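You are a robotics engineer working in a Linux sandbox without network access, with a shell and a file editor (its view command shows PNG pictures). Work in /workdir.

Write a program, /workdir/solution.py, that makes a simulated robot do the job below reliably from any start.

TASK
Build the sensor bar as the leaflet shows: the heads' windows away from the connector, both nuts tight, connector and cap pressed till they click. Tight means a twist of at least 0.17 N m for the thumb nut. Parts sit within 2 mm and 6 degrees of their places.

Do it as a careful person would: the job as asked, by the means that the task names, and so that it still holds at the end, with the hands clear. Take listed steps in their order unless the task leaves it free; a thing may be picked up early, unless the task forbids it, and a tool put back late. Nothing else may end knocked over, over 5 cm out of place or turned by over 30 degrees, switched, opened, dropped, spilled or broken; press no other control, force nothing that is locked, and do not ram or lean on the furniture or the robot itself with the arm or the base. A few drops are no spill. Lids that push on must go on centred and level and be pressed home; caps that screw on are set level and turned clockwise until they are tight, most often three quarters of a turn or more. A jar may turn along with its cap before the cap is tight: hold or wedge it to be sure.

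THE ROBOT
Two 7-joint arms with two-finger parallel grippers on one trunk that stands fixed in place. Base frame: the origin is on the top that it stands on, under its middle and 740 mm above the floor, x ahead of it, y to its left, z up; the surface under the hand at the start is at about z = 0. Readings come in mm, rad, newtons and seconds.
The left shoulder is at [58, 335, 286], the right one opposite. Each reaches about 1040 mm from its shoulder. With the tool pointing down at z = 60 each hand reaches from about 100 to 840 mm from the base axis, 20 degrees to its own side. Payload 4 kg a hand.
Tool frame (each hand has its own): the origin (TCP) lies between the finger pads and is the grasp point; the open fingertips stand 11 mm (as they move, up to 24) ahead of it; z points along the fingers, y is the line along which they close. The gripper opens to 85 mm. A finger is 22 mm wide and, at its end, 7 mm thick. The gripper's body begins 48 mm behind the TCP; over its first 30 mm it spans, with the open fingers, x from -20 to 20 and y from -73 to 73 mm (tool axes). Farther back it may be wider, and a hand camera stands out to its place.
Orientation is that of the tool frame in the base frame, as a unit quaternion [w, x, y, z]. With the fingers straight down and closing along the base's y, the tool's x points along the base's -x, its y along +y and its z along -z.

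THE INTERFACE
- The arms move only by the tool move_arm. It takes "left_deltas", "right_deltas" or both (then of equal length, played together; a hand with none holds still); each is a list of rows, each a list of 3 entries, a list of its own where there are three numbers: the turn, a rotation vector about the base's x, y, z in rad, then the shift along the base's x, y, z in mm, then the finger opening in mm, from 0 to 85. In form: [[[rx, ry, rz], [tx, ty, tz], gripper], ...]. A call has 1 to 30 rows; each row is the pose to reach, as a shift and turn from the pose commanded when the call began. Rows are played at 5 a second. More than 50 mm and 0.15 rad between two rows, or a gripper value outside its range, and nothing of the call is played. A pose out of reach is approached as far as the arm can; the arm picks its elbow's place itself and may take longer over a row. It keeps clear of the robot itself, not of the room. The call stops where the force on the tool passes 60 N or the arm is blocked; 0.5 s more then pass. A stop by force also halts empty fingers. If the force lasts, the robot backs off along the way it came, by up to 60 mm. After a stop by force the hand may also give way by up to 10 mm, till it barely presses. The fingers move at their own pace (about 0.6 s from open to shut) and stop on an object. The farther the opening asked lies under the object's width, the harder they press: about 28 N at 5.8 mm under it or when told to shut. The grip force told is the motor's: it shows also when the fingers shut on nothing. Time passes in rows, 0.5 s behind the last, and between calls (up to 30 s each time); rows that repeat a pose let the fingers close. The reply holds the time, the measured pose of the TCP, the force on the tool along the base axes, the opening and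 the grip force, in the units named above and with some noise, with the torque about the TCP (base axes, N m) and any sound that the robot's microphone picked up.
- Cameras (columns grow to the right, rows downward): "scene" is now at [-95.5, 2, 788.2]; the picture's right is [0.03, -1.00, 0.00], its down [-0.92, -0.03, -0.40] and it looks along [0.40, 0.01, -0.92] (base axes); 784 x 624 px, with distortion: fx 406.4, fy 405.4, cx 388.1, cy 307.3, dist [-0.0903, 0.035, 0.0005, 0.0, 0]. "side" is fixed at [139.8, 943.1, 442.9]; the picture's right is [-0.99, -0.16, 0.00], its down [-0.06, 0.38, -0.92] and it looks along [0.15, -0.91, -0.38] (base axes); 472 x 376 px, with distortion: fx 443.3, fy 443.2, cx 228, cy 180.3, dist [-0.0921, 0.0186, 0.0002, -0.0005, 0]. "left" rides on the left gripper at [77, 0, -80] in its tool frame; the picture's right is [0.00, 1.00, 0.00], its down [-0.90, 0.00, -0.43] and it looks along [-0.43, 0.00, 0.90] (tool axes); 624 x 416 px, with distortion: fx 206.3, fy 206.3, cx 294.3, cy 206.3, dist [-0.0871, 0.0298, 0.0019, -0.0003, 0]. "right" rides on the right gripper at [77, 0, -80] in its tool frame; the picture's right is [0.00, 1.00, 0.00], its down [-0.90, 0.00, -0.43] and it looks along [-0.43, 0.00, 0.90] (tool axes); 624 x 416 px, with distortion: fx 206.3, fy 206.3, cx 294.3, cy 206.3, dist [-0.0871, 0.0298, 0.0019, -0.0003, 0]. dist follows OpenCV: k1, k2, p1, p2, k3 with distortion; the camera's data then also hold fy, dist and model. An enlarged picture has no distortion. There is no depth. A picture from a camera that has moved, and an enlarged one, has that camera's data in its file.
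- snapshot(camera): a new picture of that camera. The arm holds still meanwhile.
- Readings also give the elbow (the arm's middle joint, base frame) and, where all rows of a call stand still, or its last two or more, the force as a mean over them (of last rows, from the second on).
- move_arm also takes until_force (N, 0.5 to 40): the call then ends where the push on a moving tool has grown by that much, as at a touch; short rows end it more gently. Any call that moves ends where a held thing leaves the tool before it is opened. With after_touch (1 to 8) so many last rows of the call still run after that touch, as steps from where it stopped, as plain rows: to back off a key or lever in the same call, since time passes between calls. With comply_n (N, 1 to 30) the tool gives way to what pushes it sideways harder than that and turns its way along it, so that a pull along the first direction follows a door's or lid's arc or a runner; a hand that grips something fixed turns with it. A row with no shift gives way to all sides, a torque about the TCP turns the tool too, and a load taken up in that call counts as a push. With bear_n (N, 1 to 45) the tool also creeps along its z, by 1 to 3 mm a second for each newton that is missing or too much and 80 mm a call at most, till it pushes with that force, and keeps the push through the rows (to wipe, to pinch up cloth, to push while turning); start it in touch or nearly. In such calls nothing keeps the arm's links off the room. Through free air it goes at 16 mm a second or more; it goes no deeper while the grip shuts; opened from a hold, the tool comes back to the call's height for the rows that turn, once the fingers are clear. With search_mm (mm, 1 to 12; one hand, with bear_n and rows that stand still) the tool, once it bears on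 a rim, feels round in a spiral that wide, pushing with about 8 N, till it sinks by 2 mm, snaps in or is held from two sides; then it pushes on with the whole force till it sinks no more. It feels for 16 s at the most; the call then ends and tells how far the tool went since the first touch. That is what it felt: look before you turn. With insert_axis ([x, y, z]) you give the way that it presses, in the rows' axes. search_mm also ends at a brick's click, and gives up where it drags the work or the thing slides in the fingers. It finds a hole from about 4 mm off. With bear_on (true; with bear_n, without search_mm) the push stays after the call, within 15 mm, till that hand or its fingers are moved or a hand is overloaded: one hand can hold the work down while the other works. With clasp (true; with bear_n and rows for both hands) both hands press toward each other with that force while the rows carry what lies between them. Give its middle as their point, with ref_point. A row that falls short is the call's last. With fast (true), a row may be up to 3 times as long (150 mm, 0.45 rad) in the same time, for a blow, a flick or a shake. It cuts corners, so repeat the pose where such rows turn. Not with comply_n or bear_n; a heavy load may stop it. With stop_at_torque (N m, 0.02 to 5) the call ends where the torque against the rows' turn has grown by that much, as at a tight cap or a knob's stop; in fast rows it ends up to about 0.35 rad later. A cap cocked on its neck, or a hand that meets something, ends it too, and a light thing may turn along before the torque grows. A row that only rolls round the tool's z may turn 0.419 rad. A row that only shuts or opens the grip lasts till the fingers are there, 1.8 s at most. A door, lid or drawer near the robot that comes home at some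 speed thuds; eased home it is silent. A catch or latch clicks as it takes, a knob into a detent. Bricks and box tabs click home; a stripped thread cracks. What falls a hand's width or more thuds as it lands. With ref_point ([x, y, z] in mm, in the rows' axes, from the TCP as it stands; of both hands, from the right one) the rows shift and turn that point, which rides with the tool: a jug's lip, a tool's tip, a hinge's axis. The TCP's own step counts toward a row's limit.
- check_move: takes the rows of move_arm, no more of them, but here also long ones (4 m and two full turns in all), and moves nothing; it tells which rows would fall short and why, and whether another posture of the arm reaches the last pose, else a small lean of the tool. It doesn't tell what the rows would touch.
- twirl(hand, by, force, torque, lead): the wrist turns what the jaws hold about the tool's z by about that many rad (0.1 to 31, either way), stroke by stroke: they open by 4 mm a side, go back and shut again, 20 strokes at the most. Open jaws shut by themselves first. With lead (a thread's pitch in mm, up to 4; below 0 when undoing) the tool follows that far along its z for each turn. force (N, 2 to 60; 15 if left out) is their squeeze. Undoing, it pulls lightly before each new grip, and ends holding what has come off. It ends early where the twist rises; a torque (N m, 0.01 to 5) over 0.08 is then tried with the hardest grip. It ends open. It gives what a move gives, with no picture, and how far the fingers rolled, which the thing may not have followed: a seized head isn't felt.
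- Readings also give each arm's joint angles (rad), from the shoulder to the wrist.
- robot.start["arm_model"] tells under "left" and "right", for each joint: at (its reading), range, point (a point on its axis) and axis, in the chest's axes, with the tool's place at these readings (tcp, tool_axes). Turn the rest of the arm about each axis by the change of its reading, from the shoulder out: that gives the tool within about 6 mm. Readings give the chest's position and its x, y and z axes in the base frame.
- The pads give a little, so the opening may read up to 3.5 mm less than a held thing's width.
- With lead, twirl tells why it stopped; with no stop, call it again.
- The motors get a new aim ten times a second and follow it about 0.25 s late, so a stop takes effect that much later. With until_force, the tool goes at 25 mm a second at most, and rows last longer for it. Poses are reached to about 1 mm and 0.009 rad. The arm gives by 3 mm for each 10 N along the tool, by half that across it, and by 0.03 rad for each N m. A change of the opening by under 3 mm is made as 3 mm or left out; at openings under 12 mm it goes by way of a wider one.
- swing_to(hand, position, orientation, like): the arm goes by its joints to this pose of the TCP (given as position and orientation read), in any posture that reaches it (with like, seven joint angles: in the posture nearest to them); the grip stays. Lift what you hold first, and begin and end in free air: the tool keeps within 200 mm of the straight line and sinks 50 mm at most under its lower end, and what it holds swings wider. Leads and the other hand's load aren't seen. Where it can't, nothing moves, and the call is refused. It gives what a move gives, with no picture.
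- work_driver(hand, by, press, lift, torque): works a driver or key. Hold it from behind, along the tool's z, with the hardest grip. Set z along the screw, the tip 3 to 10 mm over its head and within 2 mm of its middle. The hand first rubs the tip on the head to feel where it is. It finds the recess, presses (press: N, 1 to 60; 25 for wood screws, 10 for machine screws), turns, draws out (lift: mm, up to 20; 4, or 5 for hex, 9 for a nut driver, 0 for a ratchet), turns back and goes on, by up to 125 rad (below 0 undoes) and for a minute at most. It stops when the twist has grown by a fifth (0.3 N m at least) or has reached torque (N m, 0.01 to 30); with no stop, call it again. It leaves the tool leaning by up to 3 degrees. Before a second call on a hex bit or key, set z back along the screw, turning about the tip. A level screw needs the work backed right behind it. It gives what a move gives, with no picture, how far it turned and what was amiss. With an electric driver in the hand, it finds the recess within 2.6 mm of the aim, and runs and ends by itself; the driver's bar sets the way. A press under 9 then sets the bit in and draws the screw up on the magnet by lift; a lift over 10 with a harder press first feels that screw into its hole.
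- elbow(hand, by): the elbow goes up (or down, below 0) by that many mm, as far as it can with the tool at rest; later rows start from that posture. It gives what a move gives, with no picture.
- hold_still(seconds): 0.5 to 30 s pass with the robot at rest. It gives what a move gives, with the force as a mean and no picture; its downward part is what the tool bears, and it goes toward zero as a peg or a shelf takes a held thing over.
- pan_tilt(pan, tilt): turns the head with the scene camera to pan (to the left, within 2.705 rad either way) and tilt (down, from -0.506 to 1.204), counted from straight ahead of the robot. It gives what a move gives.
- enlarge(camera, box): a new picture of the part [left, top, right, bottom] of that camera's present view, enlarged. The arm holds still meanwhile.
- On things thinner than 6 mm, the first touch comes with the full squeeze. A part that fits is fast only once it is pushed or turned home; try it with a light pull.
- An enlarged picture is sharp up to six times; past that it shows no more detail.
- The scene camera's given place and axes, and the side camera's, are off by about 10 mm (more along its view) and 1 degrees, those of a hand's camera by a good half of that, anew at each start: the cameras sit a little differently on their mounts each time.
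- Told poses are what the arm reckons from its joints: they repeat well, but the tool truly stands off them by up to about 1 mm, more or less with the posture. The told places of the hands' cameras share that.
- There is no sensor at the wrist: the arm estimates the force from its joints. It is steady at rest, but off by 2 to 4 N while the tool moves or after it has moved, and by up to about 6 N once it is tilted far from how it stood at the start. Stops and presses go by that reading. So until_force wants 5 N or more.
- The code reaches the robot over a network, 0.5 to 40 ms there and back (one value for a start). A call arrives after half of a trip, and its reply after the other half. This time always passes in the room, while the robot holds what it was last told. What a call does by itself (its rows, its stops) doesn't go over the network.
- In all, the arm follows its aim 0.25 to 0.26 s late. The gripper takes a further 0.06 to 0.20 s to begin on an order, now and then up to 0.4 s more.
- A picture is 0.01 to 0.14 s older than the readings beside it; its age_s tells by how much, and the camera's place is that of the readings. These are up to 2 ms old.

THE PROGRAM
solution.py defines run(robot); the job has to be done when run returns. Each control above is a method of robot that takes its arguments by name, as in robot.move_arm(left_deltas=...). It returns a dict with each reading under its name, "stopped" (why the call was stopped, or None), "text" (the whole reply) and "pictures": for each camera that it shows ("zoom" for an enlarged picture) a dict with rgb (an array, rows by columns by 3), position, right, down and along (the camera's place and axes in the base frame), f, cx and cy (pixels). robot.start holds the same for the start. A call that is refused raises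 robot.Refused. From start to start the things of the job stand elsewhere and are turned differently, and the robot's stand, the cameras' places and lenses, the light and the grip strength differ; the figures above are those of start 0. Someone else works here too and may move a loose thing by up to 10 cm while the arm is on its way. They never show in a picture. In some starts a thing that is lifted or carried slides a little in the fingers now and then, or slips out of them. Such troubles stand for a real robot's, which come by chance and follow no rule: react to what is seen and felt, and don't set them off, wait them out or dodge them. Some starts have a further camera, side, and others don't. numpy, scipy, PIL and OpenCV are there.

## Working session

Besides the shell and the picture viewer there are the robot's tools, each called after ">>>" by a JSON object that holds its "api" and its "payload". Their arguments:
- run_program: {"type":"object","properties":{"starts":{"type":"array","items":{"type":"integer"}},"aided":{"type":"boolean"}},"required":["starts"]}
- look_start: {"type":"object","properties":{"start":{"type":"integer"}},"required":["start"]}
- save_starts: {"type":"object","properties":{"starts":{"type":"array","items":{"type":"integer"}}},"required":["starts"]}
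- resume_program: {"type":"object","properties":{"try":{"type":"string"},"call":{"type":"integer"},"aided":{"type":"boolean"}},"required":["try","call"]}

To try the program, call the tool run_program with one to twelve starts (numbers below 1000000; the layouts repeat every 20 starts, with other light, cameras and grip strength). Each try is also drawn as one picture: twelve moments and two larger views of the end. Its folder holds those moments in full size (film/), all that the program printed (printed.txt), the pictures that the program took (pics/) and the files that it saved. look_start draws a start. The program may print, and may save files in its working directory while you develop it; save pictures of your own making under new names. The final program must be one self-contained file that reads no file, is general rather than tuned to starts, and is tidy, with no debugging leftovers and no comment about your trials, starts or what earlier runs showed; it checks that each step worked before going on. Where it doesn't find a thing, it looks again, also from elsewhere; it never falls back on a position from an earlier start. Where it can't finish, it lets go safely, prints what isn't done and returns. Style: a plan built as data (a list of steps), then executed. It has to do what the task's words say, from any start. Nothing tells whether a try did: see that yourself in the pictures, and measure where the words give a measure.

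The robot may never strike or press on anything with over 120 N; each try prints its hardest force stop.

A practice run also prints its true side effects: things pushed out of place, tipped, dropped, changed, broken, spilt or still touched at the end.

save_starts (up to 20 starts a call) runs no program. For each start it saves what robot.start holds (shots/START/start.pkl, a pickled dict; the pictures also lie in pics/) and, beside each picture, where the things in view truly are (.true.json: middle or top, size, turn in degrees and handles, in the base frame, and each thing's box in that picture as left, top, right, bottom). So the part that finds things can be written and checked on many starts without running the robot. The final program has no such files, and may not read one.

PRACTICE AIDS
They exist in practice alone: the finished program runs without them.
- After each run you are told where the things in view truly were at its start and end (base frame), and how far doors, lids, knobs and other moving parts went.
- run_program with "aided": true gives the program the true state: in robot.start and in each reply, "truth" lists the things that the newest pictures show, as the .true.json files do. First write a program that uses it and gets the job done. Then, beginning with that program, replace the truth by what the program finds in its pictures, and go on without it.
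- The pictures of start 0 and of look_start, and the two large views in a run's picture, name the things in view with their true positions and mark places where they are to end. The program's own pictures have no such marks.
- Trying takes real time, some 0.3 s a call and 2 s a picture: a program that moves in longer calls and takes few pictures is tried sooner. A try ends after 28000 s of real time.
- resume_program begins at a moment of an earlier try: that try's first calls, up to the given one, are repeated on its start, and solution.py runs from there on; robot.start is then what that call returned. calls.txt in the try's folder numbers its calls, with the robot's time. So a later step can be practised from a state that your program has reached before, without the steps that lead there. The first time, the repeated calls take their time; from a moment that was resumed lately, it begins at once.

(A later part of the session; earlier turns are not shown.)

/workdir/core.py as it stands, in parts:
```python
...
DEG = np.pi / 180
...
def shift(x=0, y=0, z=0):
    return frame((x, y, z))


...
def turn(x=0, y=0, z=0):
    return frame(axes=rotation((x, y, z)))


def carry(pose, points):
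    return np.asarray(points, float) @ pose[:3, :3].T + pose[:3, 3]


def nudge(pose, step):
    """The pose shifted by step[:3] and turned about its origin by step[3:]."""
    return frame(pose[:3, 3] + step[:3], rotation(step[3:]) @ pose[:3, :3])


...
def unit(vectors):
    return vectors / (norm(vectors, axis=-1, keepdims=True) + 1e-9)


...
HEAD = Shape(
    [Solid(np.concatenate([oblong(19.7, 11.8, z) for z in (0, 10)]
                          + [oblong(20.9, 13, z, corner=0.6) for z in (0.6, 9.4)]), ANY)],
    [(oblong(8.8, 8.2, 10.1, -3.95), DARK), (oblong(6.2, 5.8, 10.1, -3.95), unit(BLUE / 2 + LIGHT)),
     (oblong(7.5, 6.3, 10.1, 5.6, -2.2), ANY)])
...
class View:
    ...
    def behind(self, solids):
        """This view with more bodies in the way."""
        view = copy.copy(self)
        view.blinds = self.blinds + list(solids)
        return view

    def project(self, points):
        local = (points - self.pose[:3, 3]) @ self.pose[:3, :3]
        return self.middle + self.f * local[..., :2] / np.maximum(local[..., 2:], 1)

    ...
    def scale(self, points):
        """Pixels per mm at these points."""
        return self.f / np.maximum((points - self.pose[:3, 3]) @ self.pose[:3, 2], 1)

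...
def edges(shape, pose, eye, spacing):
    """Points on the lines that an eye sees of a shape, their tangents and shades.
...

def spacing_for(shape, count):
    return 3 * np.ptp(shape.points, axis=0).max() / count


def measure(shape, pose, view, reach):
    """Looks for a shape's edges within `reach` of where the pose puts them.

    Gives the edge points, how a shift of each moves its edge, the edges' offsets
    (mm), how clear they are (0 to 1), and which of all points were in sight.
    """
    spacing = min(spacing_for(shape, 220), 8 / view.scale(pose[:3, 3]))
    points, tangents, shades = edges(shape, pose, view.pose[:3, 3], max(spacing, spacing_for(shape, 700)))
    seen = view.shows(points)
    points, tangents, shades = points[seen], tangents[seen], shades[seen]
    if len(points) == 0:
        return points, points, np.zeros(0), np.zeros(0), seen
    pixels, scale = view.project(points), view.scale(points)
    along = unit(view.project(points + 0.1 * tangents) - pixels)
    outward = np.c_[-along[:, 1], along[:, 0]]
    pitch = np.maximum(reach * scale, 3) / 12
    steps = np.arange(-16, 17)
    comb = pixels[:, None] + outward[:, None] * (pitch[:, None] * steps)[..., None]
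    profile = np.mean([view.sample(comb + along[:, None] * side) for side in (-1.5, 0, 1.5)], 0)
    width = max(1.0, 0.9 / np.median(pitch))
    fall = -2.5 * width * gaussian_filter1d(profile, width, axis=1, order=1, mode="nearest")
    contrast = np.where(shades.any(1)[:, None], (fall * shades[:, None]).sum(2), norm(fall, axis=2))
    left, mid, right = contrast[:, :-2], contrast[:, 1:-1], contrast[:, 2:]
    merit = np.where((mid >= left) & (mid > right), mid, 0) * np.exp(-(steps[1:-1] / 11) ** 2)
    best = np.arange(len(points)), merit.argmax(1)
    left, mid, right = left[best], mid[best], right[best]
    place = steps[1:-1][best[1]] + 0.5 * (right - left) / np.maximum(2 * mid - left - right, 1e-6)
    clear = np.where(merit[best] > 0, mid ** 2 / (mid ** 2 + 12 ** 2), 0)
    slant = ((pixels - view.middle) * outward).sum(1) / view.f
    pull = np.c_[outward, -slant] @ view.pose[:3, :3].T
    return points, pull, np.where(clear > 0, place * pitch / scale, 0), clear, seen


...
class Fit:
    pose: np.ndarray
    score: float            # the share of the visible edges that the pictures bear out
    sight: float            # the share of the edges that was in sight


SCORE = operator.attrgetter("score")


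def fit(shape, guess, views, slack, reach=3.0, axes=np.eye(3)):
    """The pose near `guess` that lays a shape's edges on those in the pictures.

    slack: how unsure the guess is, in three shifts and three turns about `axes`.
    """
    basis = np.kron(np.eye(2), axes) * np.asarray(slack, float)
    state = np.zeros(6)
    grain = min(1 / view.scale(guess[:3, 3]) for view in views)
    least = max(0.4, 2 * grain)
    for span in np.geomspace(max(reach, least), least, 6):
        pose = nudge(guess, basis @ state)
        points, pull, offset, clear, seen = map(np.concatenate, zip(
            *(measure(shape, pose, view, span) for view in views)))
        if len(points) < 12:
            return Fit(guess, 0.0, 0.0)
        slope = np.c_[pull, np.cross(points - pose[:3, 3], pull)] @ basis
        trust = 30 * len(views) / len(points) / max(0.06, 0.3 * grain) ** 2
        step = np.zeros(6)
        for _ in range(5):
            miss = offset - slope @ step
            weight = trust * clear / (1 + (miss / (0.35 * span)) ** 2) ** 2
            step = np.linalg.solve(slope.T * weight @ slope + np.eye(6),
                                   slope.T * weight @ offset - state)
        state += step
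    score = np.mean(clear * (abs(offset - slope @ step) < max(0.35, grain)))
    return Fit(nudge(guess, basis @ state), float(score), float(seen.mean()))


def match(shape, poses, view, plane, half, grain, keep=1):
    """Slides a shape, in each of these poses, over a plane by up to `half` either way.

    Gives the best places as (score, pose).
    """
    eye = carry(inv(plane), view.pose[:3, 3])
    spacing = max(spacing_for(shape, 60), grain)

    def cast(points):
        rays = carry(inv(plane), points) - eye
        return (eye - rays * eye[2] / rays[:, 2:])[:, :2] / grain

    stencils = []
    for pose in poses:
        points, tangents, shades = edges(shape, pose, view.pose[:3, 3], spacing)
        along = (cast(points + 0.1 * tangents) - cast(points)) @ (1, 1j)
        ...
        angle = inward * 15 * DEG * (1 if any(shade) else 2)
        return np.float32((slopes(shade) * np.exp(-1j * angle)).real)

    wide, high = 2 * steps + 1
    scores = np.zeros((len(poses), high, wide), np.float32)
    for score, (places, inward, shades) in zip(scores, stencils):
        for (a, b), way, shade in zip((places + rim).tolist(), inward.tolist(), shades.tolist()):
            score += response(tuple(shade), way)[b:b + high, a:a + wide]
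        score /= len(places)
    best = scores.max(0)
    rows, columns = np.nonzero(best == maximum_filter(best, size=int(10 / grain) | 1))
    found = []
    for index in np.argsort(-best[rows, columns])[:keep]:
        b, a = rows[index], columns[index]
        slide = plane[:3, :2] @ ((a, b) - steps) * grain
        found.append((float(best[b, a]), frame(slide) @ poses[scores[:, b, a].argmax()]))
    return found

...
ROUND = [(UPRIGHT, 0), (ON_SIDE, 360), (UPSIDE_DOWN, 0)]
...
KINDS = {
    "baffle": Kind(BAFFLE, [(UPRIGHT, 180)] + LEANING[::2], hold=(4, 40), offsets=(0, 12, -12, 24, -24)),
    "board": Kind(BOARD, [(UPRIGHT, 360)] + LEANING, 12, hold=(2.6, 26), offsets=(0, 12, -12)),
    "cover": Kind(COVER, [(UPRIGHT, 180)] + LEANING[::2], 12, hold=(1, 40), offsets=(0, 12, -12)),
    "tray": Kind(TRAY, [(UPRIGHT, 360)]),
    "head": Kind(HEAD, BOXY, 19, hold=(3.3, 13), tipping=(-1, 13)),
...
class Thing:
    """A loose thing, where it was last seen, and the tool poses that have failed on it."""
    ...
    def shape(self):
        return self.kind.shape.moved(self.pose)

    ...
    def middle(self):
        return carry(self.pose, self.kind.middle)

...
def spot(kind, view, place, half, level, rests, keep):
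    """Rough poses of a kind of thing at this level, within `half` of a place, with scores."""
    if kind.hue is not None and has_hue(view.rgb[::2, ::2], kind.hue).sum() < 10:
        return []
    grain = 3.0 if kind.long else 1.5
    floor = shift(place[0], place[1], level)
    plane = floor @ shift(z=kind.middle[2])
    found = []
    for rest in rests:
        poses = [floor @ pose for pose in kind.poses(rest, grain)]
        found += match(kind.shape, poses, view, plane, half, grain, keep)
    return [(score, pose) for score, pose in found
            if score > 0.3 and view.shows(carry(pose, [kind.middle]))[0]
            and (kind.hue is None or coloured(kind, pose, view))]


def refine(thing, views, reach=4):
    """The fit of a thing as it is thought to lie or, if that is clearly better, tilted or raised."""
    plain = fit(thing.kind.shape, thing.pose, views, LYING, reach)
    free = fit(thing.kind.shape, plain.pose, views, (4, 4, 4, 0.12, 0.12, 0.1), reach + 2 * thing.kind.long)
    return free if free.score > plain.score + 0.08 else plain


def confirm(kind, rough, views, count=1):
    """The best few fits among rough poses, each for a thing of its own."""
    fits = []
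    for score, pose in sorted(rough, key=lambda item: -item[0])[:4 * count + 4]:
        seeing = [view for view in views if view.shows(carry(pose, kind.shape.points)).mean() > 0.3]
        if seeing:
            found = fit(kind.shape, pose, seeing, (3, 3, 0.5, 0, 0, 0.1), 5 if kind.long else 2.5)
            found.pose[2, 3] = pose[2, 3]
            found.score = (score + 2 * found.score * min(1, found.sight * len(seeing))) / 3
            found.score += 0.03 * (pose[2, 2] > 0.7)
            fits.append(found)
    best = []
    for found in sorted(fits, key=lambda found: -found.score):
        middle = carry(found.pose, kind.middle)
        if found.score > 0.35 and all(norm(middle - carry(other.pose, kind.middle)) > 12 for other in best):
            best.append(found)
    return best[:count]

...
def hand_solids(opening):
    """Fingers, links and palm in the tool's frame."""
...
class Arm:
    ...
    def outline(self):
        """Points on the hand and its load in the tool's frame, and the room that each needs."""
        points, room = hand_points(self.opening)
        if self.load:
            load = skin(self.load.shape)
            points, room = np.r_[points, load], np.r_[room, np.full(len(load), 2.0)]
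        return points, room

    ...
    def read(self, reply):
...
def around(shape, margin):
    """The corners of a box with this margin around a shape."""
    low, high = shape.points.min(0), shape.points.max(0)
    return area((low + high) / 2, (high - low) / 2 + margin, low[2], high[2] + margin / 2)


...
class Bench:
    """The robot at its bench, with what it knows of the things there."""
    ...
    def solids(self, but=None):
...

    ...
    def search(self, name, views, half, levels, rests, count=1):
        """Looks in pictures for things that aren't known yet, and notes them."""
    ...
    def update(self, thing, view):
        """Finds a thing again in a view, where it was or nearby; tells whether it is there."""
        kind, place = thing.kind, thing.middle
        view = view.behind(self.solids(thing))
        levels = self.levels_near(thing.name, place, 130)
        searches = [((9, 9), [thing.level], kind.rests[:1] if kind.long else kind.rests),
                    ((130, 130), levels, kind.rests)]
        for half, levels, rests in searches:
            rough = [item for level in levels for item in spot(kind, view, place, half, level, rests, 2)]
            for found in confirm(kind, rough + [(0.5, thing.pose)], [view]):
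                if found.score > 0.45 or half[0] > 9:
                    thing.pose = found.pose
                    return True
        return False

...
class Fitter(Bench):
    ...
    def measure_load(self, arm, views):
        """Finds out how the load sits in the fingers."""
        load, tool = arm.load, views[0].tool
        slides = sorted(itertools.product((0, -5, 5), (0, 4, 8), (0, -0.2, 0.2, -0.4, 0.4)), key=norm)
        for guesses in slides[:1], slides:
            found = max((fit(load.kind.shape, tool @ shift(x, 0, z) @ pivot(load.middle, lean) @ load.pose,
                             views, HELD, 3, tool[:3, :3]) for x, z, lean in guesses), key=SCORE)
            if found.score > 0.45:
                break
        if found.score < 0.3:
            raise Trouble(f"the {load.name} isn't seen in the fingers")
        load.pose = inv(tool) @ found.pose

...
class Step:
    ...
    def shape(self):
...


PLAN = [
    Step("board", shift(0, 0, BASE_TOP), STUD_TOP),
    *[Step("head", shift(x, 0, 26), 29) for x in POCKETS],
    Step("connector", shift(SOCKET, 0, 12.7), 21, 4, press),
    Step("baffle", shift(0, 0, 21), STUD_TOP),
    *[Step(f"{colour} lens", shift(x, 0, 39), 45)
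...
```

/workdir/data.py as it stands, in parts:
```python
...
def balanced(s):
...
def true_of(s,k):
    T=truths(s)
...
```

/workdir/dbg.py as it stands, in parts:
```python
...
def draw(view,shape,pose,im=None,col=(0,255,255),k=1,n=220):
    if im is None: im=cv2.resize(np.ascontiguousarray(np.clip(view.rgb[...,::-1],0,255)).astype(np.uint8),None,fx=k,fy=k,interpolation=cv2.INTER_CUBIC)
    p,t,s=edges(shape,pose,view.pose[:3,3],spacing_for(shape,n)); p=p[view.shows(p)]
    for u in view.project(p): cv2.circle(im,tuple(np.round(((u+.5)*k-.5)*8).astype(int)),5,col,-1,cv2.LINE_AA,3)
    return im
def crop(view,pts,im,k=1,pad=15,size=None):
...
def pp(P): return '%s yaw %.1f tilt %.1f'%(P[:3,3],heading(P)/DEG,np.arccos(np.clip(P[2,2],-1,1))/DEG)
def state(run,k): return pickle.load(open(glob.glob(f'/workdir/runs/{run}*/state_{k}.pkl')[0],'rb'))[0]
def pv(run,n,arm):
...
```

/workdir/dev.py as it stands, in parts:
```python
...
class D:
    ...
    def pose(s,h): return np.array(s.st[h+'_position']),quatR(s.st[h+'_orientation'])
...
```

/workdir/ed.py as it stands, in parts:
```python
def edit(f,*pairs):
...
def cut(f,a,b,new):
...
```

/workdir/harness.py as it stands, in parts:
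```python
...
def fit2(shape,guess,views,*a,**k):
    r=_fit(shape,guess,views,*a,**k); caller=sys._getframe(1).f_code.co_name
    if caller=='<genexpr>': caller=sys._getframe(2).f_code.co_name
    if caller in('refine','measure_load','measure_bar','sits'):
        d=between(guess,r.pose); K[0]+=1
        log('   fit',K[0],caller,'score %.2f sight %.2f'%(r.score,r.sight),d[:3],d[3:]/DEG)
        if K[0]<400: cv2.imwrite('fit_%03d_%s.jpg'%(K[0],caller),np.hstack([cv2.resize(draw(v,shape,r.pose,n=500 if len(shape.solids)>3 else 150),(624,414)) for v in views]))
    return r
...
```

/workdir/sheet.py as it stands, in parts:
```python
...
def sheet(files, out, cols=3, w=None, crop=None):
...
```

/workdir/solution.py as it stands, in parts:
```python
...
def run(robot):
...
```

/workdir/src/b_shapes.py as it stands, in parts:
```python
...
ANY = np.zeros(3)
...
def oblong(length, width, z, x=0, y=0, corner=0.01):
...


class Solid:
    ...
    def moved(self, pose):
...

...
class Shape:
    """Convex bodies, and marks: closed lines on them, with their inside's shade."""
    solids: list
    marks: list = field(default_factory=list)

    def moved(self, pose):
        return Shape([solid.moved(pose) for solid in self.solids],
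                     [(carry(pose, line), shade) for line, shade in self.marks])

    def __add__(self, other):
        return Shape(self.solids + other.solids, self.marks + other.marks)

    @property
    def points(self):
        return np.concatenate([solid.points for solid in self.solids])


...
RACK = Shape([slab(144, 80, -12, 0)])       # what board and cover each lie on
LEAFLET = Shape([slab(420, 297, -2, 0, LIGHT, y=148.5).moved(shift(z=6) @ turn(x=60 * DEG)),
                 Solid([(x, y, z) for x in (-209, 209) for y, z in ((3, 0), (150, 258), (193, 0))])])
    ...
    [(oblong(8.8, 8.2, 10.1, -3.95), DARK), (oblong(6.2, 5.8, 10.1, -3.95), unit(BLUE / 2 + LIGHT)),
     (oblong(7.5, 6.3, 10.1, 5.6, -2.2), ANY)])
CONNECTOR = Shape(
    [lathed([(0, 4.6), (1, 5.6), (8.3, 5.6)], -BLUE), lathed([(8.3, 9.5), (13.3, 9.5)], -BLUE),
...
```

View /workdir/runs/016_start1/film.png

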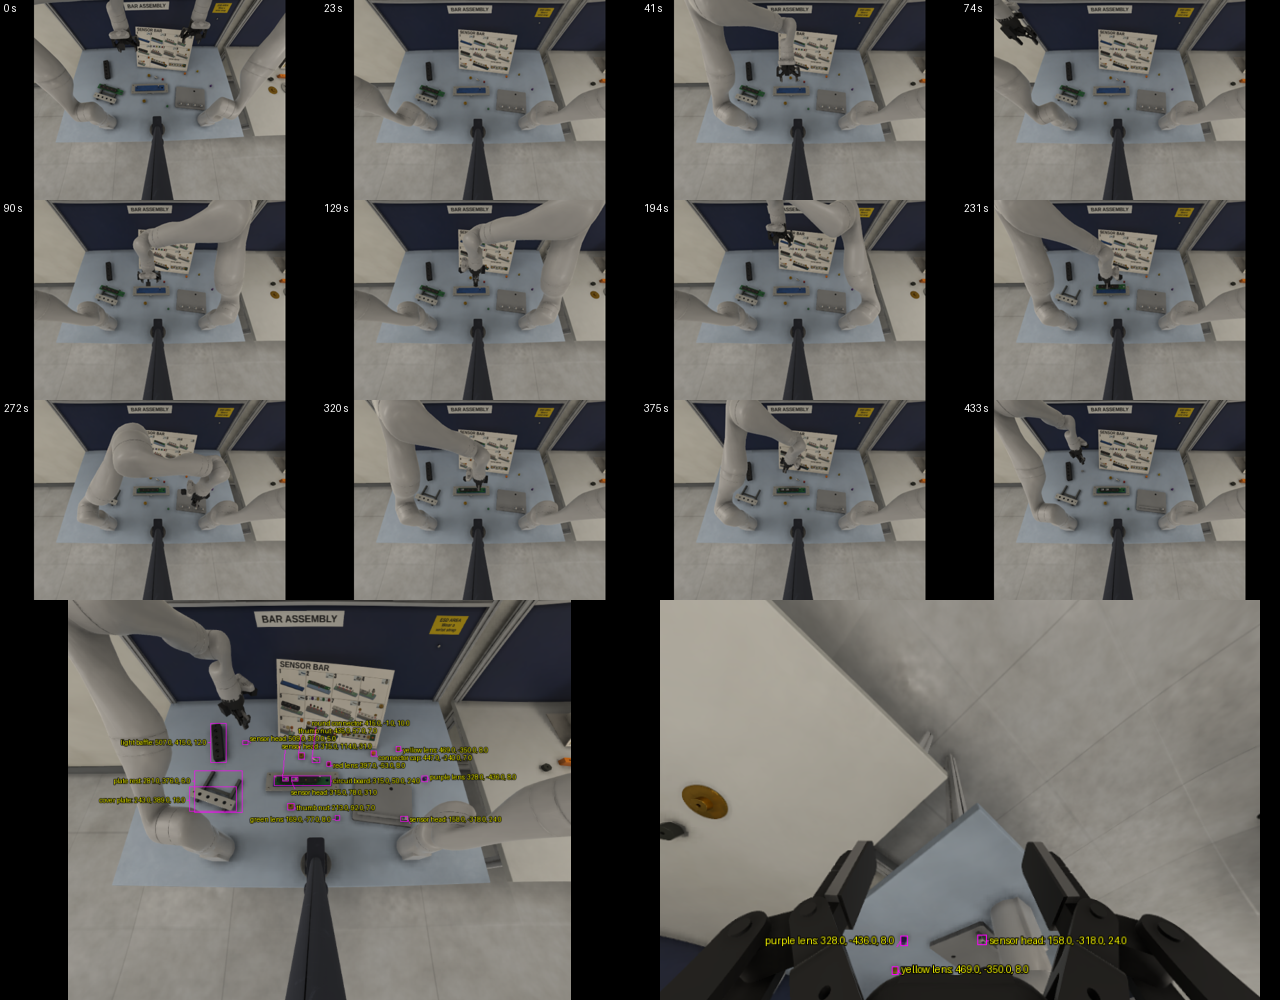

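```bash
cd /workdir && R=runs/016_start1 && ls $R/pics | grep png | tr '\n' ' '; python3 sheet.py v/a.jpg 3 540 $R/fit_019_refine.jpg $R/fit_021_refine.jpg $R/fit_023_measure_load.jpg $R/fit_024_refine.jpg $R/fit_026_refine.jpg $R/fit_031_measure_load.jpg $R/fit_074_refine.jpg $R/fit_018_sits.jpg $R/fit_028_measure_load.jpg; grep -v "^ *[0-9]*s c[0-9]*       " runs/016_start1/log.txt | cut -c1-170 | head -34
```

```text
113_zoom.png 115_zoom.png 116_zoom.png 123_zoom.png 125_zoom.png 136_zoom.png 138_zoom.png 139_zoom.png 146_zoom.png 147_zoom.png 149_zoom.png 150_zoom.png 154_zoom.png 156_zoom.png 166_zoom.png 168_zoom.png 169_zoom.png 176_zoom.png 177_zoom.png 179_zoom.png 180_zoom.png 185_zoom.png 187_zoom.png 201_zoom.png 208_zoom.png 209_zoom.png 213_zoom.png 215_zoom.png 224_zoom.png 232_zoom.png 233_zoom.png   85s c89 STEP 1 head
  89s c91 update tray True [ 230.48 -252.28    0.  ] yaw -98.5 tilt 0.0
  90s c91 update head True [ 182.12 -170.05   29.  ] yaw 81.1 tilt 180.0
  91s c91 update head True [ 169.72 -219.     25.5 ] yaw -98.9 tilt 90.0
  94s c92 update head True [ 174.94 -219.99   19.  ] yaw -98.7 tilt 0.0
  94s c92    fit 1 refine score 0.90 sight 0.94 [-0.   -0.    0.13] [-0.04 -0.    0.02]
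  95s c92    fit 2 refine score 0.89 sight 0.93 [ 0.9  -1.45 -2.61] [-1.94  1.2  -0.52]
 105s c99    fit 3 refine score 0.88 sight 0.94 [-1.04 -0.29  0.27] [ 0.03  0.05 -1.13]
 105s c99    fit 4 refine score 0.86 sight 0.80 [-1.46 -5.59 -8.24] [-4.54  2.36  1.55]
 107s c103 take head left [ 174.94 -219.99   46.76] yaw 81.3 tilt 180.0 w 13.0 op 23.0 cost -6.8
 112s c109    fit 5 measure_load score 0.91 sight 0.59 [0.02 0.49 0.8 ] [-0.36 -0.04 -0.18]
 112s c109 measure_load [ -0.73   0.03 -26.5 ] yaw -0.2 tilt 0.4
 114s c112    fit 6 measure_load score 0.91 sight 0.59 [-0.1  -0.02  0.02] [-0.33  0.25 -0.27]
 114s c112 measure_load [ -0.71  -0.07 -26.48] yaw -0.5 tilt 0.8
 115s c112    fit 7 measure_bar score 0.73 sight 0.22 [-0.16  0.24  0.07] [-0.18 -0.13  0.14]
 117s c115 put_in head over goal [-0.04 -0.66  0.76]
 121s c120    fit 8 measure_bar score 0.74 sight 0.40 [-0.07 -0.12 -0.13] [ 0.14 -0.13  0.02]
 121s c120    fit 9 sits score 0.82 sight 0.88 [-0.18 -0.56  0.56] [ 0.91  1.64 -0.55]
 121s c120 == saved 2
 121s c120 STEP 2 head
 125s c122 update tray True [ 229.69 -253.05    0.  ] yaw -98.3 tilt 0.0
 126s c122 update head True [ 167.14 -268.64   29.45] yaw -94.3 tilt 90.0
 126s c122 update green lens True [169.37 -77.46   0.  ] yaw 0.6 tilt 0.0
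 127s c122 update head True [ 181.23 -170.76   29.  ] yaw 82.6 tilt 180.0
 129s c123 update head True [ 181.69 -170.45   19.  ] yaw -97.8 tilt 0.0
 129s c123    fit 10 refine score 0.82 sight 0.94 [-0.02  0.05  0.21] [ 0.08  0.05 -0.17]
 129s c123    fit 11 refine score 0.00 sight 0.00 [0. 0. 0.] [0. 0. 0.]
 133s c128    fit 12 refine score 0.91 sight 0.94 [-0.48  0.28  0.21] [ 0.04  0.02 -1.39]
 133s c128    fit 13 refine score 0.87 sight 0.79 [-1.32 -5.79 -8.51] [-4.82  2.04  0.84]
 135s c132 take head left [ 181.69 -170.45   46.76] yaw 82.2 tilt 180.0 w 13.0 op 23.0 cost -7.6
 139s c137    fit 14 measure_load score 0.99 sight 0.59 [-0.02  0.34  0.93] [ 0.35 -0.29 -0.37]
 139s c137 measure_load [ -0.52  -0.01 -27.5 ] yaw -0.4 tilt 0.3
 141s c140    fit 15 measure_load score 0.85 sight 0.59 [-0.19  0.27  0.36] [-0.08  0.49 -0.72]
 141s c140 measure_load [ -0.78  -0.2  -27.14] yaw -1.1 tilt 0.4
```

View /workdir/v/a.jpg

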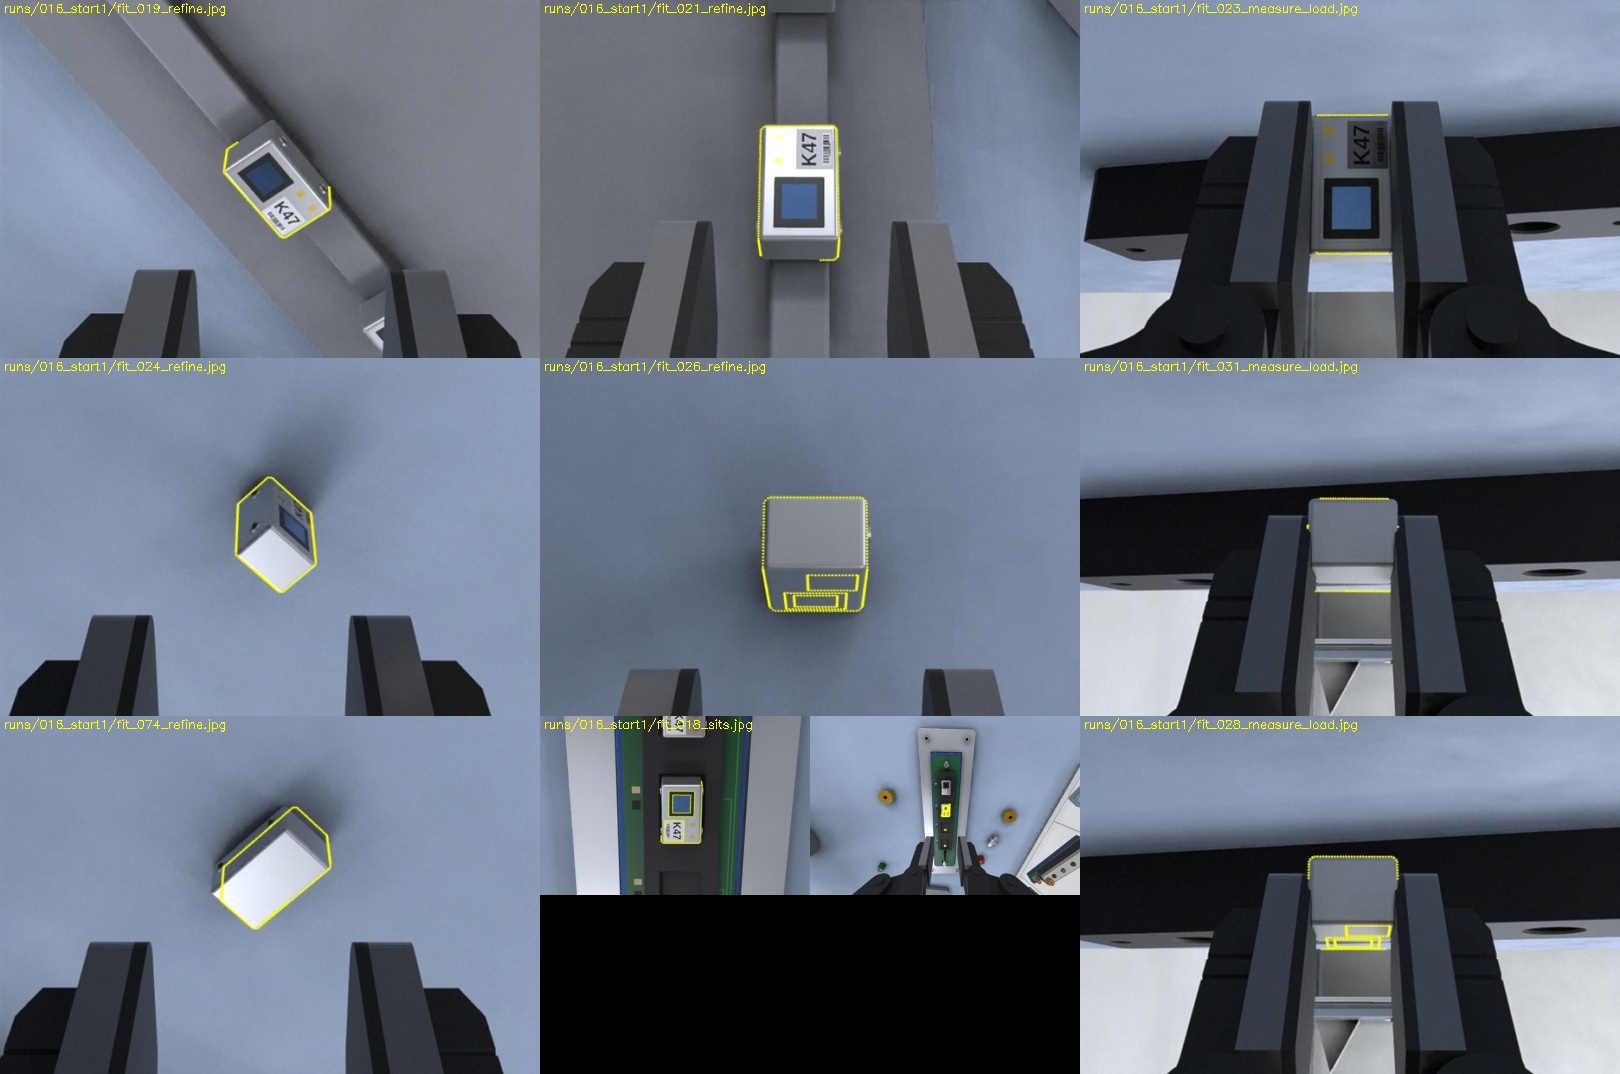

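```bash
cd /workdir && cat t16.py && cat fake.py fakeall.sh
```

```text
from fake import *
f=Sim.choose_grasp
def g(s,t,p):
    r=f(s,t,p); print('  ',t.name,t.middle,'z',t.pose[:3,2],[a.side for a in p],r[0].side,pp(r[1].tool),r[3],np.round(r[2],1)); return r
Sim.choose_grasp=g
for a in sys.argv[1:]:
    n,name=a.split(':'); b=make(int(n)); print(n,b.bar[:2,3])
    for step in PLAN:
        if step.name!=name: b.things.remove(next(t for t in b.things if t.name==step.name)); b.done.append(step); continue
        try: b.do(step)
        except Trouble as e: print(e); break
    print(b.notes)
"""offline kinematic stand-in for planning tests"""
import core,sys,traceback
from data import *
cv2.setNumThreads(1)
class Fake:
    class Refused(Exception): pass
    def __init__(s,start):
        s.start=start; s.m={k:Arm(s,k) for k in('left','right')}; s.j={k:a.joints for k,a in s.m.items()}; s.op={k:85 for k in s.m}; s.w=0; s.n=0; s.trace=[]
        for k,a in s.m.items(): s.start[k+'_position']=list(a.chain(a.joints)[2][:3,3])
    def reply(s):
        r={'stopped':None,'text':'click'}; s.n+=1
        for k,a in s.m.items():
            P=a.chain(s.j[k])[2]; x,y,z,w=Rotation.from_matrix(P[:3,:3]).as_quat()
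            r.update({k+'_position':P[:3,3],k+'_orientation':[w,x,y,z],k+'_joint angles':s.j[k],k+'_opening':s.op[k],k+'_grasp_force':0,k+'_force':[0,0,0]})
        return r
    def swing_to(s,hand,position,orientation,like): s.j[hand]=np.array(like); s.trace.append(position); return s.reply()
    def twirl(s,**k): return s.reply()
    def move_arm(s,left_deltas=None,right_deltas=None,**k):
        side='left' if left_deltas else 'right'; a=s.m[side]; P=a.chain(s.j[side])[2]
        for r,t,g in left_deltas or right_deltas:
            lim=a.limits; a.limits=lim+(-.08,.08); j=a.solve(nudge(P,np.r_[t,r]),s.j[side]); a.limits=lim
            if j is None: print('   fake: unreachable',side,P[:3,3],t); break
            s.j[side]=j; s.op[side]=g if g>0 else s.w
        return s.reply()
class Dummy:
    def behind(s,x): return s
    def shows(s,p): return np.zeros(1)
Arm.look=lambda s,p: Dummy()
core.refine=lambda t,v,reach=4: Fit(t.pose,1,1)
class Sim(Fitter):
    def update(s,t,v): return True
    def measure_load(s,a,v): pass
    def measure_bar(s,*a): pass
    def sits(s,*a): return True
    def take(s,t,a,g,j):
        s.robot.w=g.width; s.notes.append(f"{t.name[:4]}:{a.side[0]}{np.arccos(-g.tool[2,2])/DEG:.0f}"); super().take(t,a,g,j); s.robot.trace=[]
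    def convey(s,a,g):
        s.robot.trace=[]; r=super().convey(a,g); z=max(p[2] for p in s.robot.trace)-28
        if z>85: s.notes.append('HIGH%d'%z)
        return r
def make(n):
    st=pickle.load(open(f'shots/{n}/start.pkl','rb')); b=Sim(Fake(st)); b.notes=[]
    d=pickle.load(open(RUNS[n]+'/data.pkl','rb')); b.bar=d['cal']['left'][1]
    for a in b.arms: a.bar=b.bar
    T=truths(n); l=[t for t in T if t['name']=='leaflet']
    b.leaflet=LEAFLET.moved(shift(*l[0]['centre'][:2])@turn(z=l[0]['yaw']*DEG)@shift(y=-96.5) if l else flattened(d['leaflet'])).solids
    for k,kind in KINDS.items():
        if k=='tray':
            h=[t for t in T if t['name']=='sensor head'][0]; c=true_of(n,k)[0]; b.things.append(Thing(k,shift(*c[:2])@turn(z=h['yaw']*DEG))); continue
        for t in T:
            if t['name']==NAMES.get(k,k):
                rest=turn(y=np.pi/2) if t['tilt']>45 else UPRIGHT
                b.things.append(Thing(k,shift(*t['centre'][:2],kind.level)@turn(z=t['yaw']*DEG)@kind.lying(rest)))
                if kind.long and kind.level: b.racks+=RACK.moved(b.things[-1].pose@shift(kind.middle[0])).solids
    for a in b.arms: b.park(a)
    return b
if __name__=='__main__':
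  for n in map(int,sys.argv[1:]):
    t=time.time(); b=make(n)
    for step in PLAN:
        try: b.do(step)
        except Trouble as e:
            b.notes.append(f'\n   !!{step.name}: {e} {[f.name for f in traceback.extract_tb(e.__traceback__)][2:]}\n')
            for a in b.arms:
                a.load=None
                if a not in b.parked: a.slide(shift(z=80)@a.aim)
            b.things=[t for t in b.things if t is not next((t for t in b.things if t.name==step.name),None)]; b.done.append(step)
    print(n,'%.0fs'%(time.time()-t),b.robot.n,' '.join(x for x in b.notes),flush=True)
export OMP_NUM_THREADS=1 OPENBLAS_NUM_THREADS=1; timeout 560 python3 fake.py 0 1 2 3 4 5 6 7 8 9 > /tmp/a 2>&1 & timeout 560 python3 fake.py 10 11 12 13 14 15 16 17 18 19 > /tmp/b 2>&1; wait; cat /tmp/a /tmp/b | sed -E 's/ [a-z ]{4}:[lr]0//g'
```

```bash
cd /workdir && export OMP_NUM_THREADS=1 OPENBLAS_NUM_THREADS=1 && cp -r src src_old2 && python3 - <<'E'
from ed import *
edit('b_shapes.py','''     (oblong(7.5, 6.3, 10.1, 5.6, -2.2), ANY)])
''','''     (oblong(7.5, 6.3, 10.1, 5.6, -2.2), ANY), (oblong(20.4, 12.5, 0.2), ANY)]
    + [(carry(shift(0, y, 5) @ turn(x=90 * DEG), oblong(20.4, 9.6, 0)), ANY) for y in (-6.3, 6.3)])
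''','''    @property
    def points(self):
        return np.concatenate([solid.points for solid in self.solids])
''','''    @functools.cached_property
    def points(self):
        return np.concatenate([solid.points for solid in self.solids])

    @functools.cached_property
    def girth(self):
        """About the length of its outline."""
        return 3 * np.ptp(self.points, axis=0).max()
''')
cut('c_vision.py','def spacing_for','def measure','''def support(agreement, length, shape):
    """What edges of this length say for a shape: like their agreement, but more edges say more."""
    return 0.3 + (agreement - 0.3) * length / shape.girth


''')
edit('c_vision.py','''    Gives the edge points, how a shift of each moves its edge, the edges' offsets
    (mm), how clear they are (0 to 1), and which of all points were in sight.
    """
    spacing = min(spacing_for(shape, 220), 8 / view.scale(pose[:3, 3]))
    points, tangents, shades = edges(shape, pose, view.pose[:3, 3], max(spacing, spacing_for(shape, 700)))
''','''    Gives the edge points, how a shift of each moves its edge, the edges' offsets
    (mm), how clear they are (0 to 1), and the length of edge that each stands for.
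    """
    spacing = np.clip(8 / view.scale(pose[:3, 3]), shape.girth / 700, shape.girth / 220)
    points, tangents, shades = edges(shape, pose, view.pose[:3, 3], spacing)
''','''        return points, points, np.zeros(0), np.zeros(0), seen
''','''        return points, points, *np.zeros((3, 0))
''','''    along = unit(view.project(points + 0.1 * tangents) - pixels)
''','''    strokes = (view.project(points + 0.1 * tangents) - pixels) / 0.1
    along, length = unit(strokes), spacing * norm(strokes, axis=1) / scale
''','''0), clear, seen
''','''0), clear, length
''','''    sight: float            # the share of the edges that was in sight


SCORE = operator.attrgetter("score")
''','''    support: float          # the measure for comparing poses


SCORE, SUPPORT = operator.attrgetter("score"), operator.attrgetter("support")
''','''        points, pull, offset, clear, seen = map(''','''        points, pull, offset, clear, length = map(''',
'''    score = np.mean(clear * (abs(offset - slope @ step) < max(0.35, grain)))
    return Fit(nudge(guess, basis @ state), float(score), float(seen.mean()))
''','''    score = np.average(clear * (abs(offset - slope @ step) < max(0.35, grain)), weights=length)
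    return Fit(nudge(guess, basis @ state), score, support(score, length.sum() / len(views) ** 0.5, shape))
''','''    spacing = max(spacing_for(shape, 60), grain)
''','''    spacing = max(shape.girth / 60, grain)
''','''        score /= len(places)
''','''        score[:] = support(score / len(places), len(places) * spacing, shape)
''','''    Gives the best places as (score, pose).''','''    Gives the best places as (support, pose).''')
edit('d_kinds.py','''    grain = 3.0 if kind.long else 1.5
''','''    grain = 3.0 if kind.long else 1.5 if max(half) > 20 else 0.7
''','''    return free if free.score > plain.score + 0.08 else plain''','''    return free if free.support > 1.15 * plain.support else plain''',
'''            found.score = (score + 2 * found.score * min(1, found.sight * len(seeing))) / 3
            found.score += 0.03 * (pose[2, 2] > 0.7)
''','''            found.support = (score + 2 * found.support) / 3 + 0.03 * (pose[2, 2] > 0.7)
''','''sorted(fits, key=lambda found: -found.score):''','''sorted(fits, key=SUPPORT, reverse=True):''','''        if found.score > 0.35 and all(''','''        if found.support > 0.35 and all(''')
edit('g_bench.py','if found.score > 0.45 or half[0] > 9','if found.support > 0.45 or half[0] > 9')
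edit('h_hands.py','in guesses), key=SCORE)','in guesses), key=SUPPORT)')
E
./build.sh; sed -i "s/'score %.2f sight %.2f'%(r.score,r.sight)/'score %.2f sup %.2f'%(r.score,r.support)/" harness.py; sed -i 's/spacing_for(shape,n)/shape.girth\/n/' dbg.py; grep -n "spacing_for\|\.sight" core.py; cat t5.py | head -30
cat > tsurvey.py <<'E'
from data import *
import core
cv2.setNumThreads(1)
_c=core.confirm; LAST=[]
def c2(kind,rough,views,count=1):
    r=_c(kind,rough,views,count+1); LAST[:]=r; return r[:count]
core.confirm=c2
for s in map(int,sys.argv[1:]):
    t0=time.time(); d=balanced(s); b=Bench.__new__(Bench); b.bar=d['cal']['left'][1]; b.leaflet=LEAFLET.moved(d['leaflet']).solids; b.racks=[]; b.done=[]; b.things=[]
    views=[(v,np.array(v.cell)) for v in d['sweep']]; out=[]
    for name,kind in KINDS.items():
        count=max(1,sum(step.name==name for step in PLAN)); rests=kind.rests if kind.rests is ROUND else kind.rests[:1]
        th=b.search(name,views,(190,280),[kind.level],rests,count); T=true_of(s,name)
        for t in th:
            if kind.long and kind.level: b.racks+=RACK.moved(t.pose@shift(kind.middle[0])).solids
        e=[min([norm(t.middle[:2]-c[:2]) for t in th]+[999]) for c in T]
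        ups=''.join('U' if t.upright else 's' if t.pose[2,2]>-.7 else 'd' for t in th)
        out.append('%s %s%s %.2f/%.2f'%(name[:3],'' if ups.strip('U')=='' else ups,'' if max(e+[0])<5 else '!!%d'%max(e),min([f.support for f in LAST[:count]]+[9]),LAST[count].support if len(LAST)>count else 0))
    print(s,'%ds'%(time.time()-t0),' | '.join(out),flush=True)
E
(timeout 560 python3 tsurvey.py 0 1 2 3 4 5 6 7 8 9 > /tmp/a 2>&1 & timeout 560 python3 tsurvey.py 10 11 12 13 14 15 16 17 18 19 > /tmp/b 2>&1; wait; cat /tmp/a /tmp/b)
```

```text
from dbg import *
import sys
def load(p):
    d=pickle.load(open(p+'/data.pkl','rb'))
    for v in d['sweep']+[d['scene'],d['leaf']]+[v for c in d['cal'].values() for v in c[2]]: v.rgb=v.rgb.astype(np.float32)
    return d
if __name__=='__main__':
  ims=[]
  for p,side in (('runs/009_start20','left'),('runs/009_start27','right')):
    d=load(p); m,jig,vs=d['cal'][side]
    for view in vs:
        poses = [jig @ shift(15) @ turn(z=a * DEG) @ shift(-15) for a in (-4, -2, 0, 2, 4)]
        (sc, rough), = match(JIG, poses, view, jig @ shift(15, 0, 15), (44, 44), 2)
        f = fit(JIG, rough, [view], (5, 5, 5, 0.03, 0.03, 0.03), reach=6)
        print(pp(rough),'%.2f'%sc,pp(f.pose),'%.2f'%f.score); ims.append(draw(view,JIG,f.pose))
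  sheet(ims,'v/a.png',3)
0 69s baf  1.29/0.93 | boa  1.02/0.68 | cov  0.98/0.63 | tra  0.79/0.36 | hea  1.08/0.86 | red  0.92/0.00 | gre  0.95/0.00 | yel  1.07/0.00 | pur  0.82/0.00 | nut  1.10/0.00 | cap  1.06/0.00 | con s 0.80/0.40
1 69s baf  1.26/0.88 | boa  1.46/1.02 | cov  1.26/0.83 | tra  0.98/0.36 | hea  1.96/0.67 | red d 1.01/0.00 | gre  0.93/0.00 | yel  1.27/0.00 | pur  0.83/0.00 | nut  1.18/0.00 | cap  1.29/0.00 | con s 0.70/0.46
2 64s baf  1.01/0.68 | boa  1.18/0.85 | cov  1.16/0.87 | tra  0.91/0.45 | hea  1.80/0.92 | red  1.24/0.00 | gre d 0.80/0.00 | yel  0.82/0.00 | pur  0.77/0.00 | nut  1.10/0.00 | cap  0.93/0.00 | con s 0.57/0.41
3 61s baf  1.20/0.74 | boa  1.46/1.07 | cov  1.31/0.84 | tra  0.59/0.00 | hea  0.83/0.65 | red  1.25/0.00 | gre  0.89/0.00 | yel  1.21/0.00 | pur  0.66/0.00 | nut  1.12/0.00 | cap  0.98/0.00 | con s 0.70/0.00
4 56s baf  1.28/0.84 | boa  1.49/1.04 | cov  1.20/0.73 | tra  0.55/0.00 | hea  1.17/0.88 | red  1.03/0.00 | gre  0.83/0.00 | yel  1.07/0.00 | pur  0.71/0.00 | nut  1.06/0.00 | cap  1.12/0.00 | con s 0.62/0.00
5 57s baf  1.26/0.91 | boa  1.46/0.99 | cov  1.24/0.79 | tra  0.61/0.00 | hea  1.48/0.83 | red  1.18/0.00 | gre  0.82/0.00 | yel  0.99/0.00 | pur  0.68/0.00 | nut  1.09/0.00 | cap  1.25/0.00 | con s 0.69/0.44
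6 59s baf  0.96/0.67 | boa  1.39/0.93 | cov  1.27/0.76 | tra  0.51/0.00 | hea  1.15/0.87 | red  1.04/0.00 | gre  0.96/0.00 | yel  1.34/0.00 | pur  0.78/0.00 | nut  1.09/0.00 | cap  1.13/0.00 | con s 0.66/0.41
7 60s baf  1.09/0.87 | boa  1.37/0.93 | cov  1.18/0.69 | tra  0.61/0.00 | hea  1.28/0.61 | red  1.14/0.00 | gre  0.93/0.00 | yel  1.18/0.00 | pur  0.72/0.00 | nut  1.05/0.00 | cap  1.14/0.00 | con s 0.55/0.47
10 73s baf  0.86/0.61 | boa  0.82/0.71 | cov  0.98/0.57 | tra  0.48/0.00 | hea  1.62/0.85 | red  1.04/0.00 | gre  1.01/0.00 | yel  1.27/0.00 | pur  0.85/0.00 | nut  1.18/0.00 | cap  1.22/0.00 | con !!464 0.42/0.00
11 62s baf  1.13/0.79 | boa  1.37/1.03 | cov  1.20/0.70 | tra  0.74/0.00 | hea  1.21/0.79 | red  0.92/0.00 | gre  0.82/0.00 | yel  0.92/0.00 | pur  0.81/0.00 | nut  1.19/0.00 | cap  1.06/0.00 | con s 0.63/0.00
12 66s baf  1.29/0.89 | boa  1.37/1.03 | cov  1.16/0.71 | tra  0.64/0.00 | hea  1.77/0.89 | red  1.18/0.00 | gre  1.12/0.00 | yel  1.24/0.00 | pur  0.75/0.00 | nut  1.11/0.00 | cap d 1.20/0.00 | con s 0.51/0.46
13 62s baf  1.04/0.56 | boa  1.35/0.99 | cov  1.41/0.86 | tra  0.60/0.00 | hea  1.91/0.60 | red  1.15/0.00 | gre  0.97/0.00 | yel  0.99/0.00 | pur  0.74/0.00 | nut  1.07/0.00 | cap  1.21/0.00 | con s 0.54/0.40
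14 58s baf  1.20/0.72 | boa  1.49/1.10 | cov  1.13/0.70 | tra  0.56/0.00 | hea  1.26/0.83 | red  1.01/0.00 | gre  0.99/0.00 | yel  0.98/0.00 | pur  0.65/0.00 | nut  1.21/0.00 | cap d 0.98/0.00 | con s 0.66/0.00
15 57s baf  1.16/0.83 | boa  0.88/0.56 | cov  0.81/0.51 | tra  0.75/0.00 | hea  1.30/1.11 | red  1.20/0.00 | gre s 1.07/0.00 | yel  1.12/0.00 | pur  0.76/0.00 | nut  1.10/0.00 | cap  1.23/0.00 | con s 0.62/0.41
16 52s baf  0.99/0.71 | boa  1.46/1.10 | cov  1.29/0.81 | tra  0.61/0.00 | hea  1.79/0.81 | red  1.15/0.00 | gre  1.00/0.00 | yel  0.93/0.56 | pur  0.69/0.00 | nut  1.11/0.00 | cap  1.06/0.00 | con s 0.67/0.46
17 57s baf  1.04/0.79 | boa  1.35/1.02 | cov  1.23/0.82 | tra  0.52/0.00 | hea  0.92/0.76 | red  1.09/0.00 | gre  0.94/0.00 | yel  0.96/0.00 | pur d 0.70/0.00 | nut  1.17/0.00 | cap  1.17/0.00 | con s 0.49/0.38
```

```bash
cd /workdir && export OMP_NUM_THREADS=1 OPENBLAS_NUM_THREADS=1 && python3 -c "
import cProfile,pstats,sys
sys.argv=['x','15']
cProfile.run(open('tsurvey.py').read(),'/tmp/p')
pstats.Stats('/tmp/p').sort_stats('cumtime').print_stats(22)" | cut -c1-150 | grep -v "^$" | head -34
```

```text
15 77s baf  1.16/0.83 | boa  0.88/0.56 | cov  0.81/0.51 | tra  0.75/0.00 | hea  1.30/1.11 | red  1.20/0.00 | gre s 1.07/0.00 | yel  1.12/0.00 | pur  0
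Thu Dec 24 15:14:23 2026    /tmp/p
         7178144 function calls (7160840 primitive calls) in 79.458 seconds
   Ordered by: cumulative time
   List reduced from 2637 to 22 due to restriction <22>
   ncalls  tottime  percall  cumtime  percall filename:lineno(function)
    542/1    0.024    0.000   79.462   79.462 {built-in method builtins.exec}
       12    0.004    0.000   76.986    6.416 /workdir/core.py:1153(search)
       96    0.137    0.001   54.083    0.563 /workdir/core.py:547(spot)
      151   16.163    0.107   51.829    0.343 /workdir/core.py:395(match)
       12    0.000    0.000   22.881    1.907 <string>:5(c2)
       12    0.011    0.001   22.881    1.907 /workdir/core.py:570(confirm)
      107    0.499    0.005   22.258    0.208 /workdir/core.py:367(fit)
     2022    0.024    0.000   21.132    0.010 /workdir/core.py:379(<genexpr>)
     1380    3.559    0.003   21.109    0.015 /workdir/core.py:323(measure)
     5307    5.979    0.001   18.288    0.003 /workdir/core.py:286(edges)
     2780    2.825    0.001   17.155    0.006 /workdir/core.py:254(shows)
      151    0.066    0.000   13.724    0.091 /workdir/core.py:276(flat)
   497270    9.591    0.000    9.591    0.000 {method 'reduce' of 'numpy.ufunc' objects}
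    52900    0.936    0.000    8.763    0.000 /workdir/core.py:263(overlaps)
    12091    5.622    0.000    6.545    0.001 /workdir/core.py:141(hides)
     5554    4.368    0.001    5.076    0.001 /workdir/core.py:426(response)
   121904    0.168    0.000    3.523    0.000 {method 'max' of 'numpy.ndarray' objects}
   121728    0.163    0.000    3.376    0.000 {method 'min' of 'numpy.ndarray' objects}
    58693    3.251    0.000    3.251    0.000 /workdir/core.py:250(project)
     4393    0.054    0.000    2.684    0.001 /workdir/core.py:271(sample)
```

```bash
cd /workdir && export OMP_NUM_THREADS=1 OPENBLAS_NUM_THREADS=1 && cat > t18.py <<'E'
from dbg import *
b=state('016',3); arm=b.arms[0]
def V(n,op): v=pv('016',n,arm); return v.behind([s.moved(v.tool) for s in hand_solids(op)])
ims=[]
for ns,op,place,lev in (((179,180),23,(165,-269),19),((208,209),23,(510,264),0),((232,233),23,(509,300),0),((149,150),23,(180,-170),19),((115,116),36,(173,-219),19)):
    b.things=[t for t in b.things if t.name!='head']
    t=Thing('head',shift(place[0]+2,place[1]-3,lev)); b.things.append(t)
    for n in ns:
        v=V(n,op); t0=time.time(); r=b.update(t,v); f=refine(t,[v.behind(b.solids(t))]); print(n,r,pp(t.pose),'%.2f %.2f %.1fs'%(f.score,f.support,time.time()-t0))
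        ims.append(crop(v,around(t.shape,10),draw(v,HEAD,t.pose,k=3,n=80),k=3,size=300))
sheet(ims,'v/a.jpg',5)
E
python3 t18.py
```

```text
179 True [ 166.68 -269.     29.  ] yaw -99.0 tilt 180.0 0.90 1.77 1.6s
180 True [ 166.63 -269.61   19.  ] yaw -98.1 tilt 0.0 0.74 1.55 1.7s
208 True [510.7  273.93  10.45] yaw -94.8 tilt 90.0 0.69 1.54 1.8s
209 True [509.7  273.73  10.45] yaw -90.4 tilt 90.0 0.80 1.91 1.7s
232 True [509.28 301.57  10.  ] yaw 89.3 tilt 180.0 0.67 1.49 1.7s
233 True [508.94 301.33  10.  ] yaw -90.5 tilt 180.0 0.91 2.28 1.6s
149 True [ 181.19 -170.31   29.  ] yaw -97.9 tilt 180.0 0.95 2.02 1.6s
150 True [ 181.63 -170.34   19.  ] yaw -98.5 tilt 0.0 0.76 1.68 1.7s
115 True [ 173.72 -219.89   29.  ] yaw -96.7 tilt 180.0 0.75 1.50 1.4s
116 True [ 175.04 -220.15   19.  ] yaw -98.9 tilt 0.0 0.88 2.47 1.9s
```

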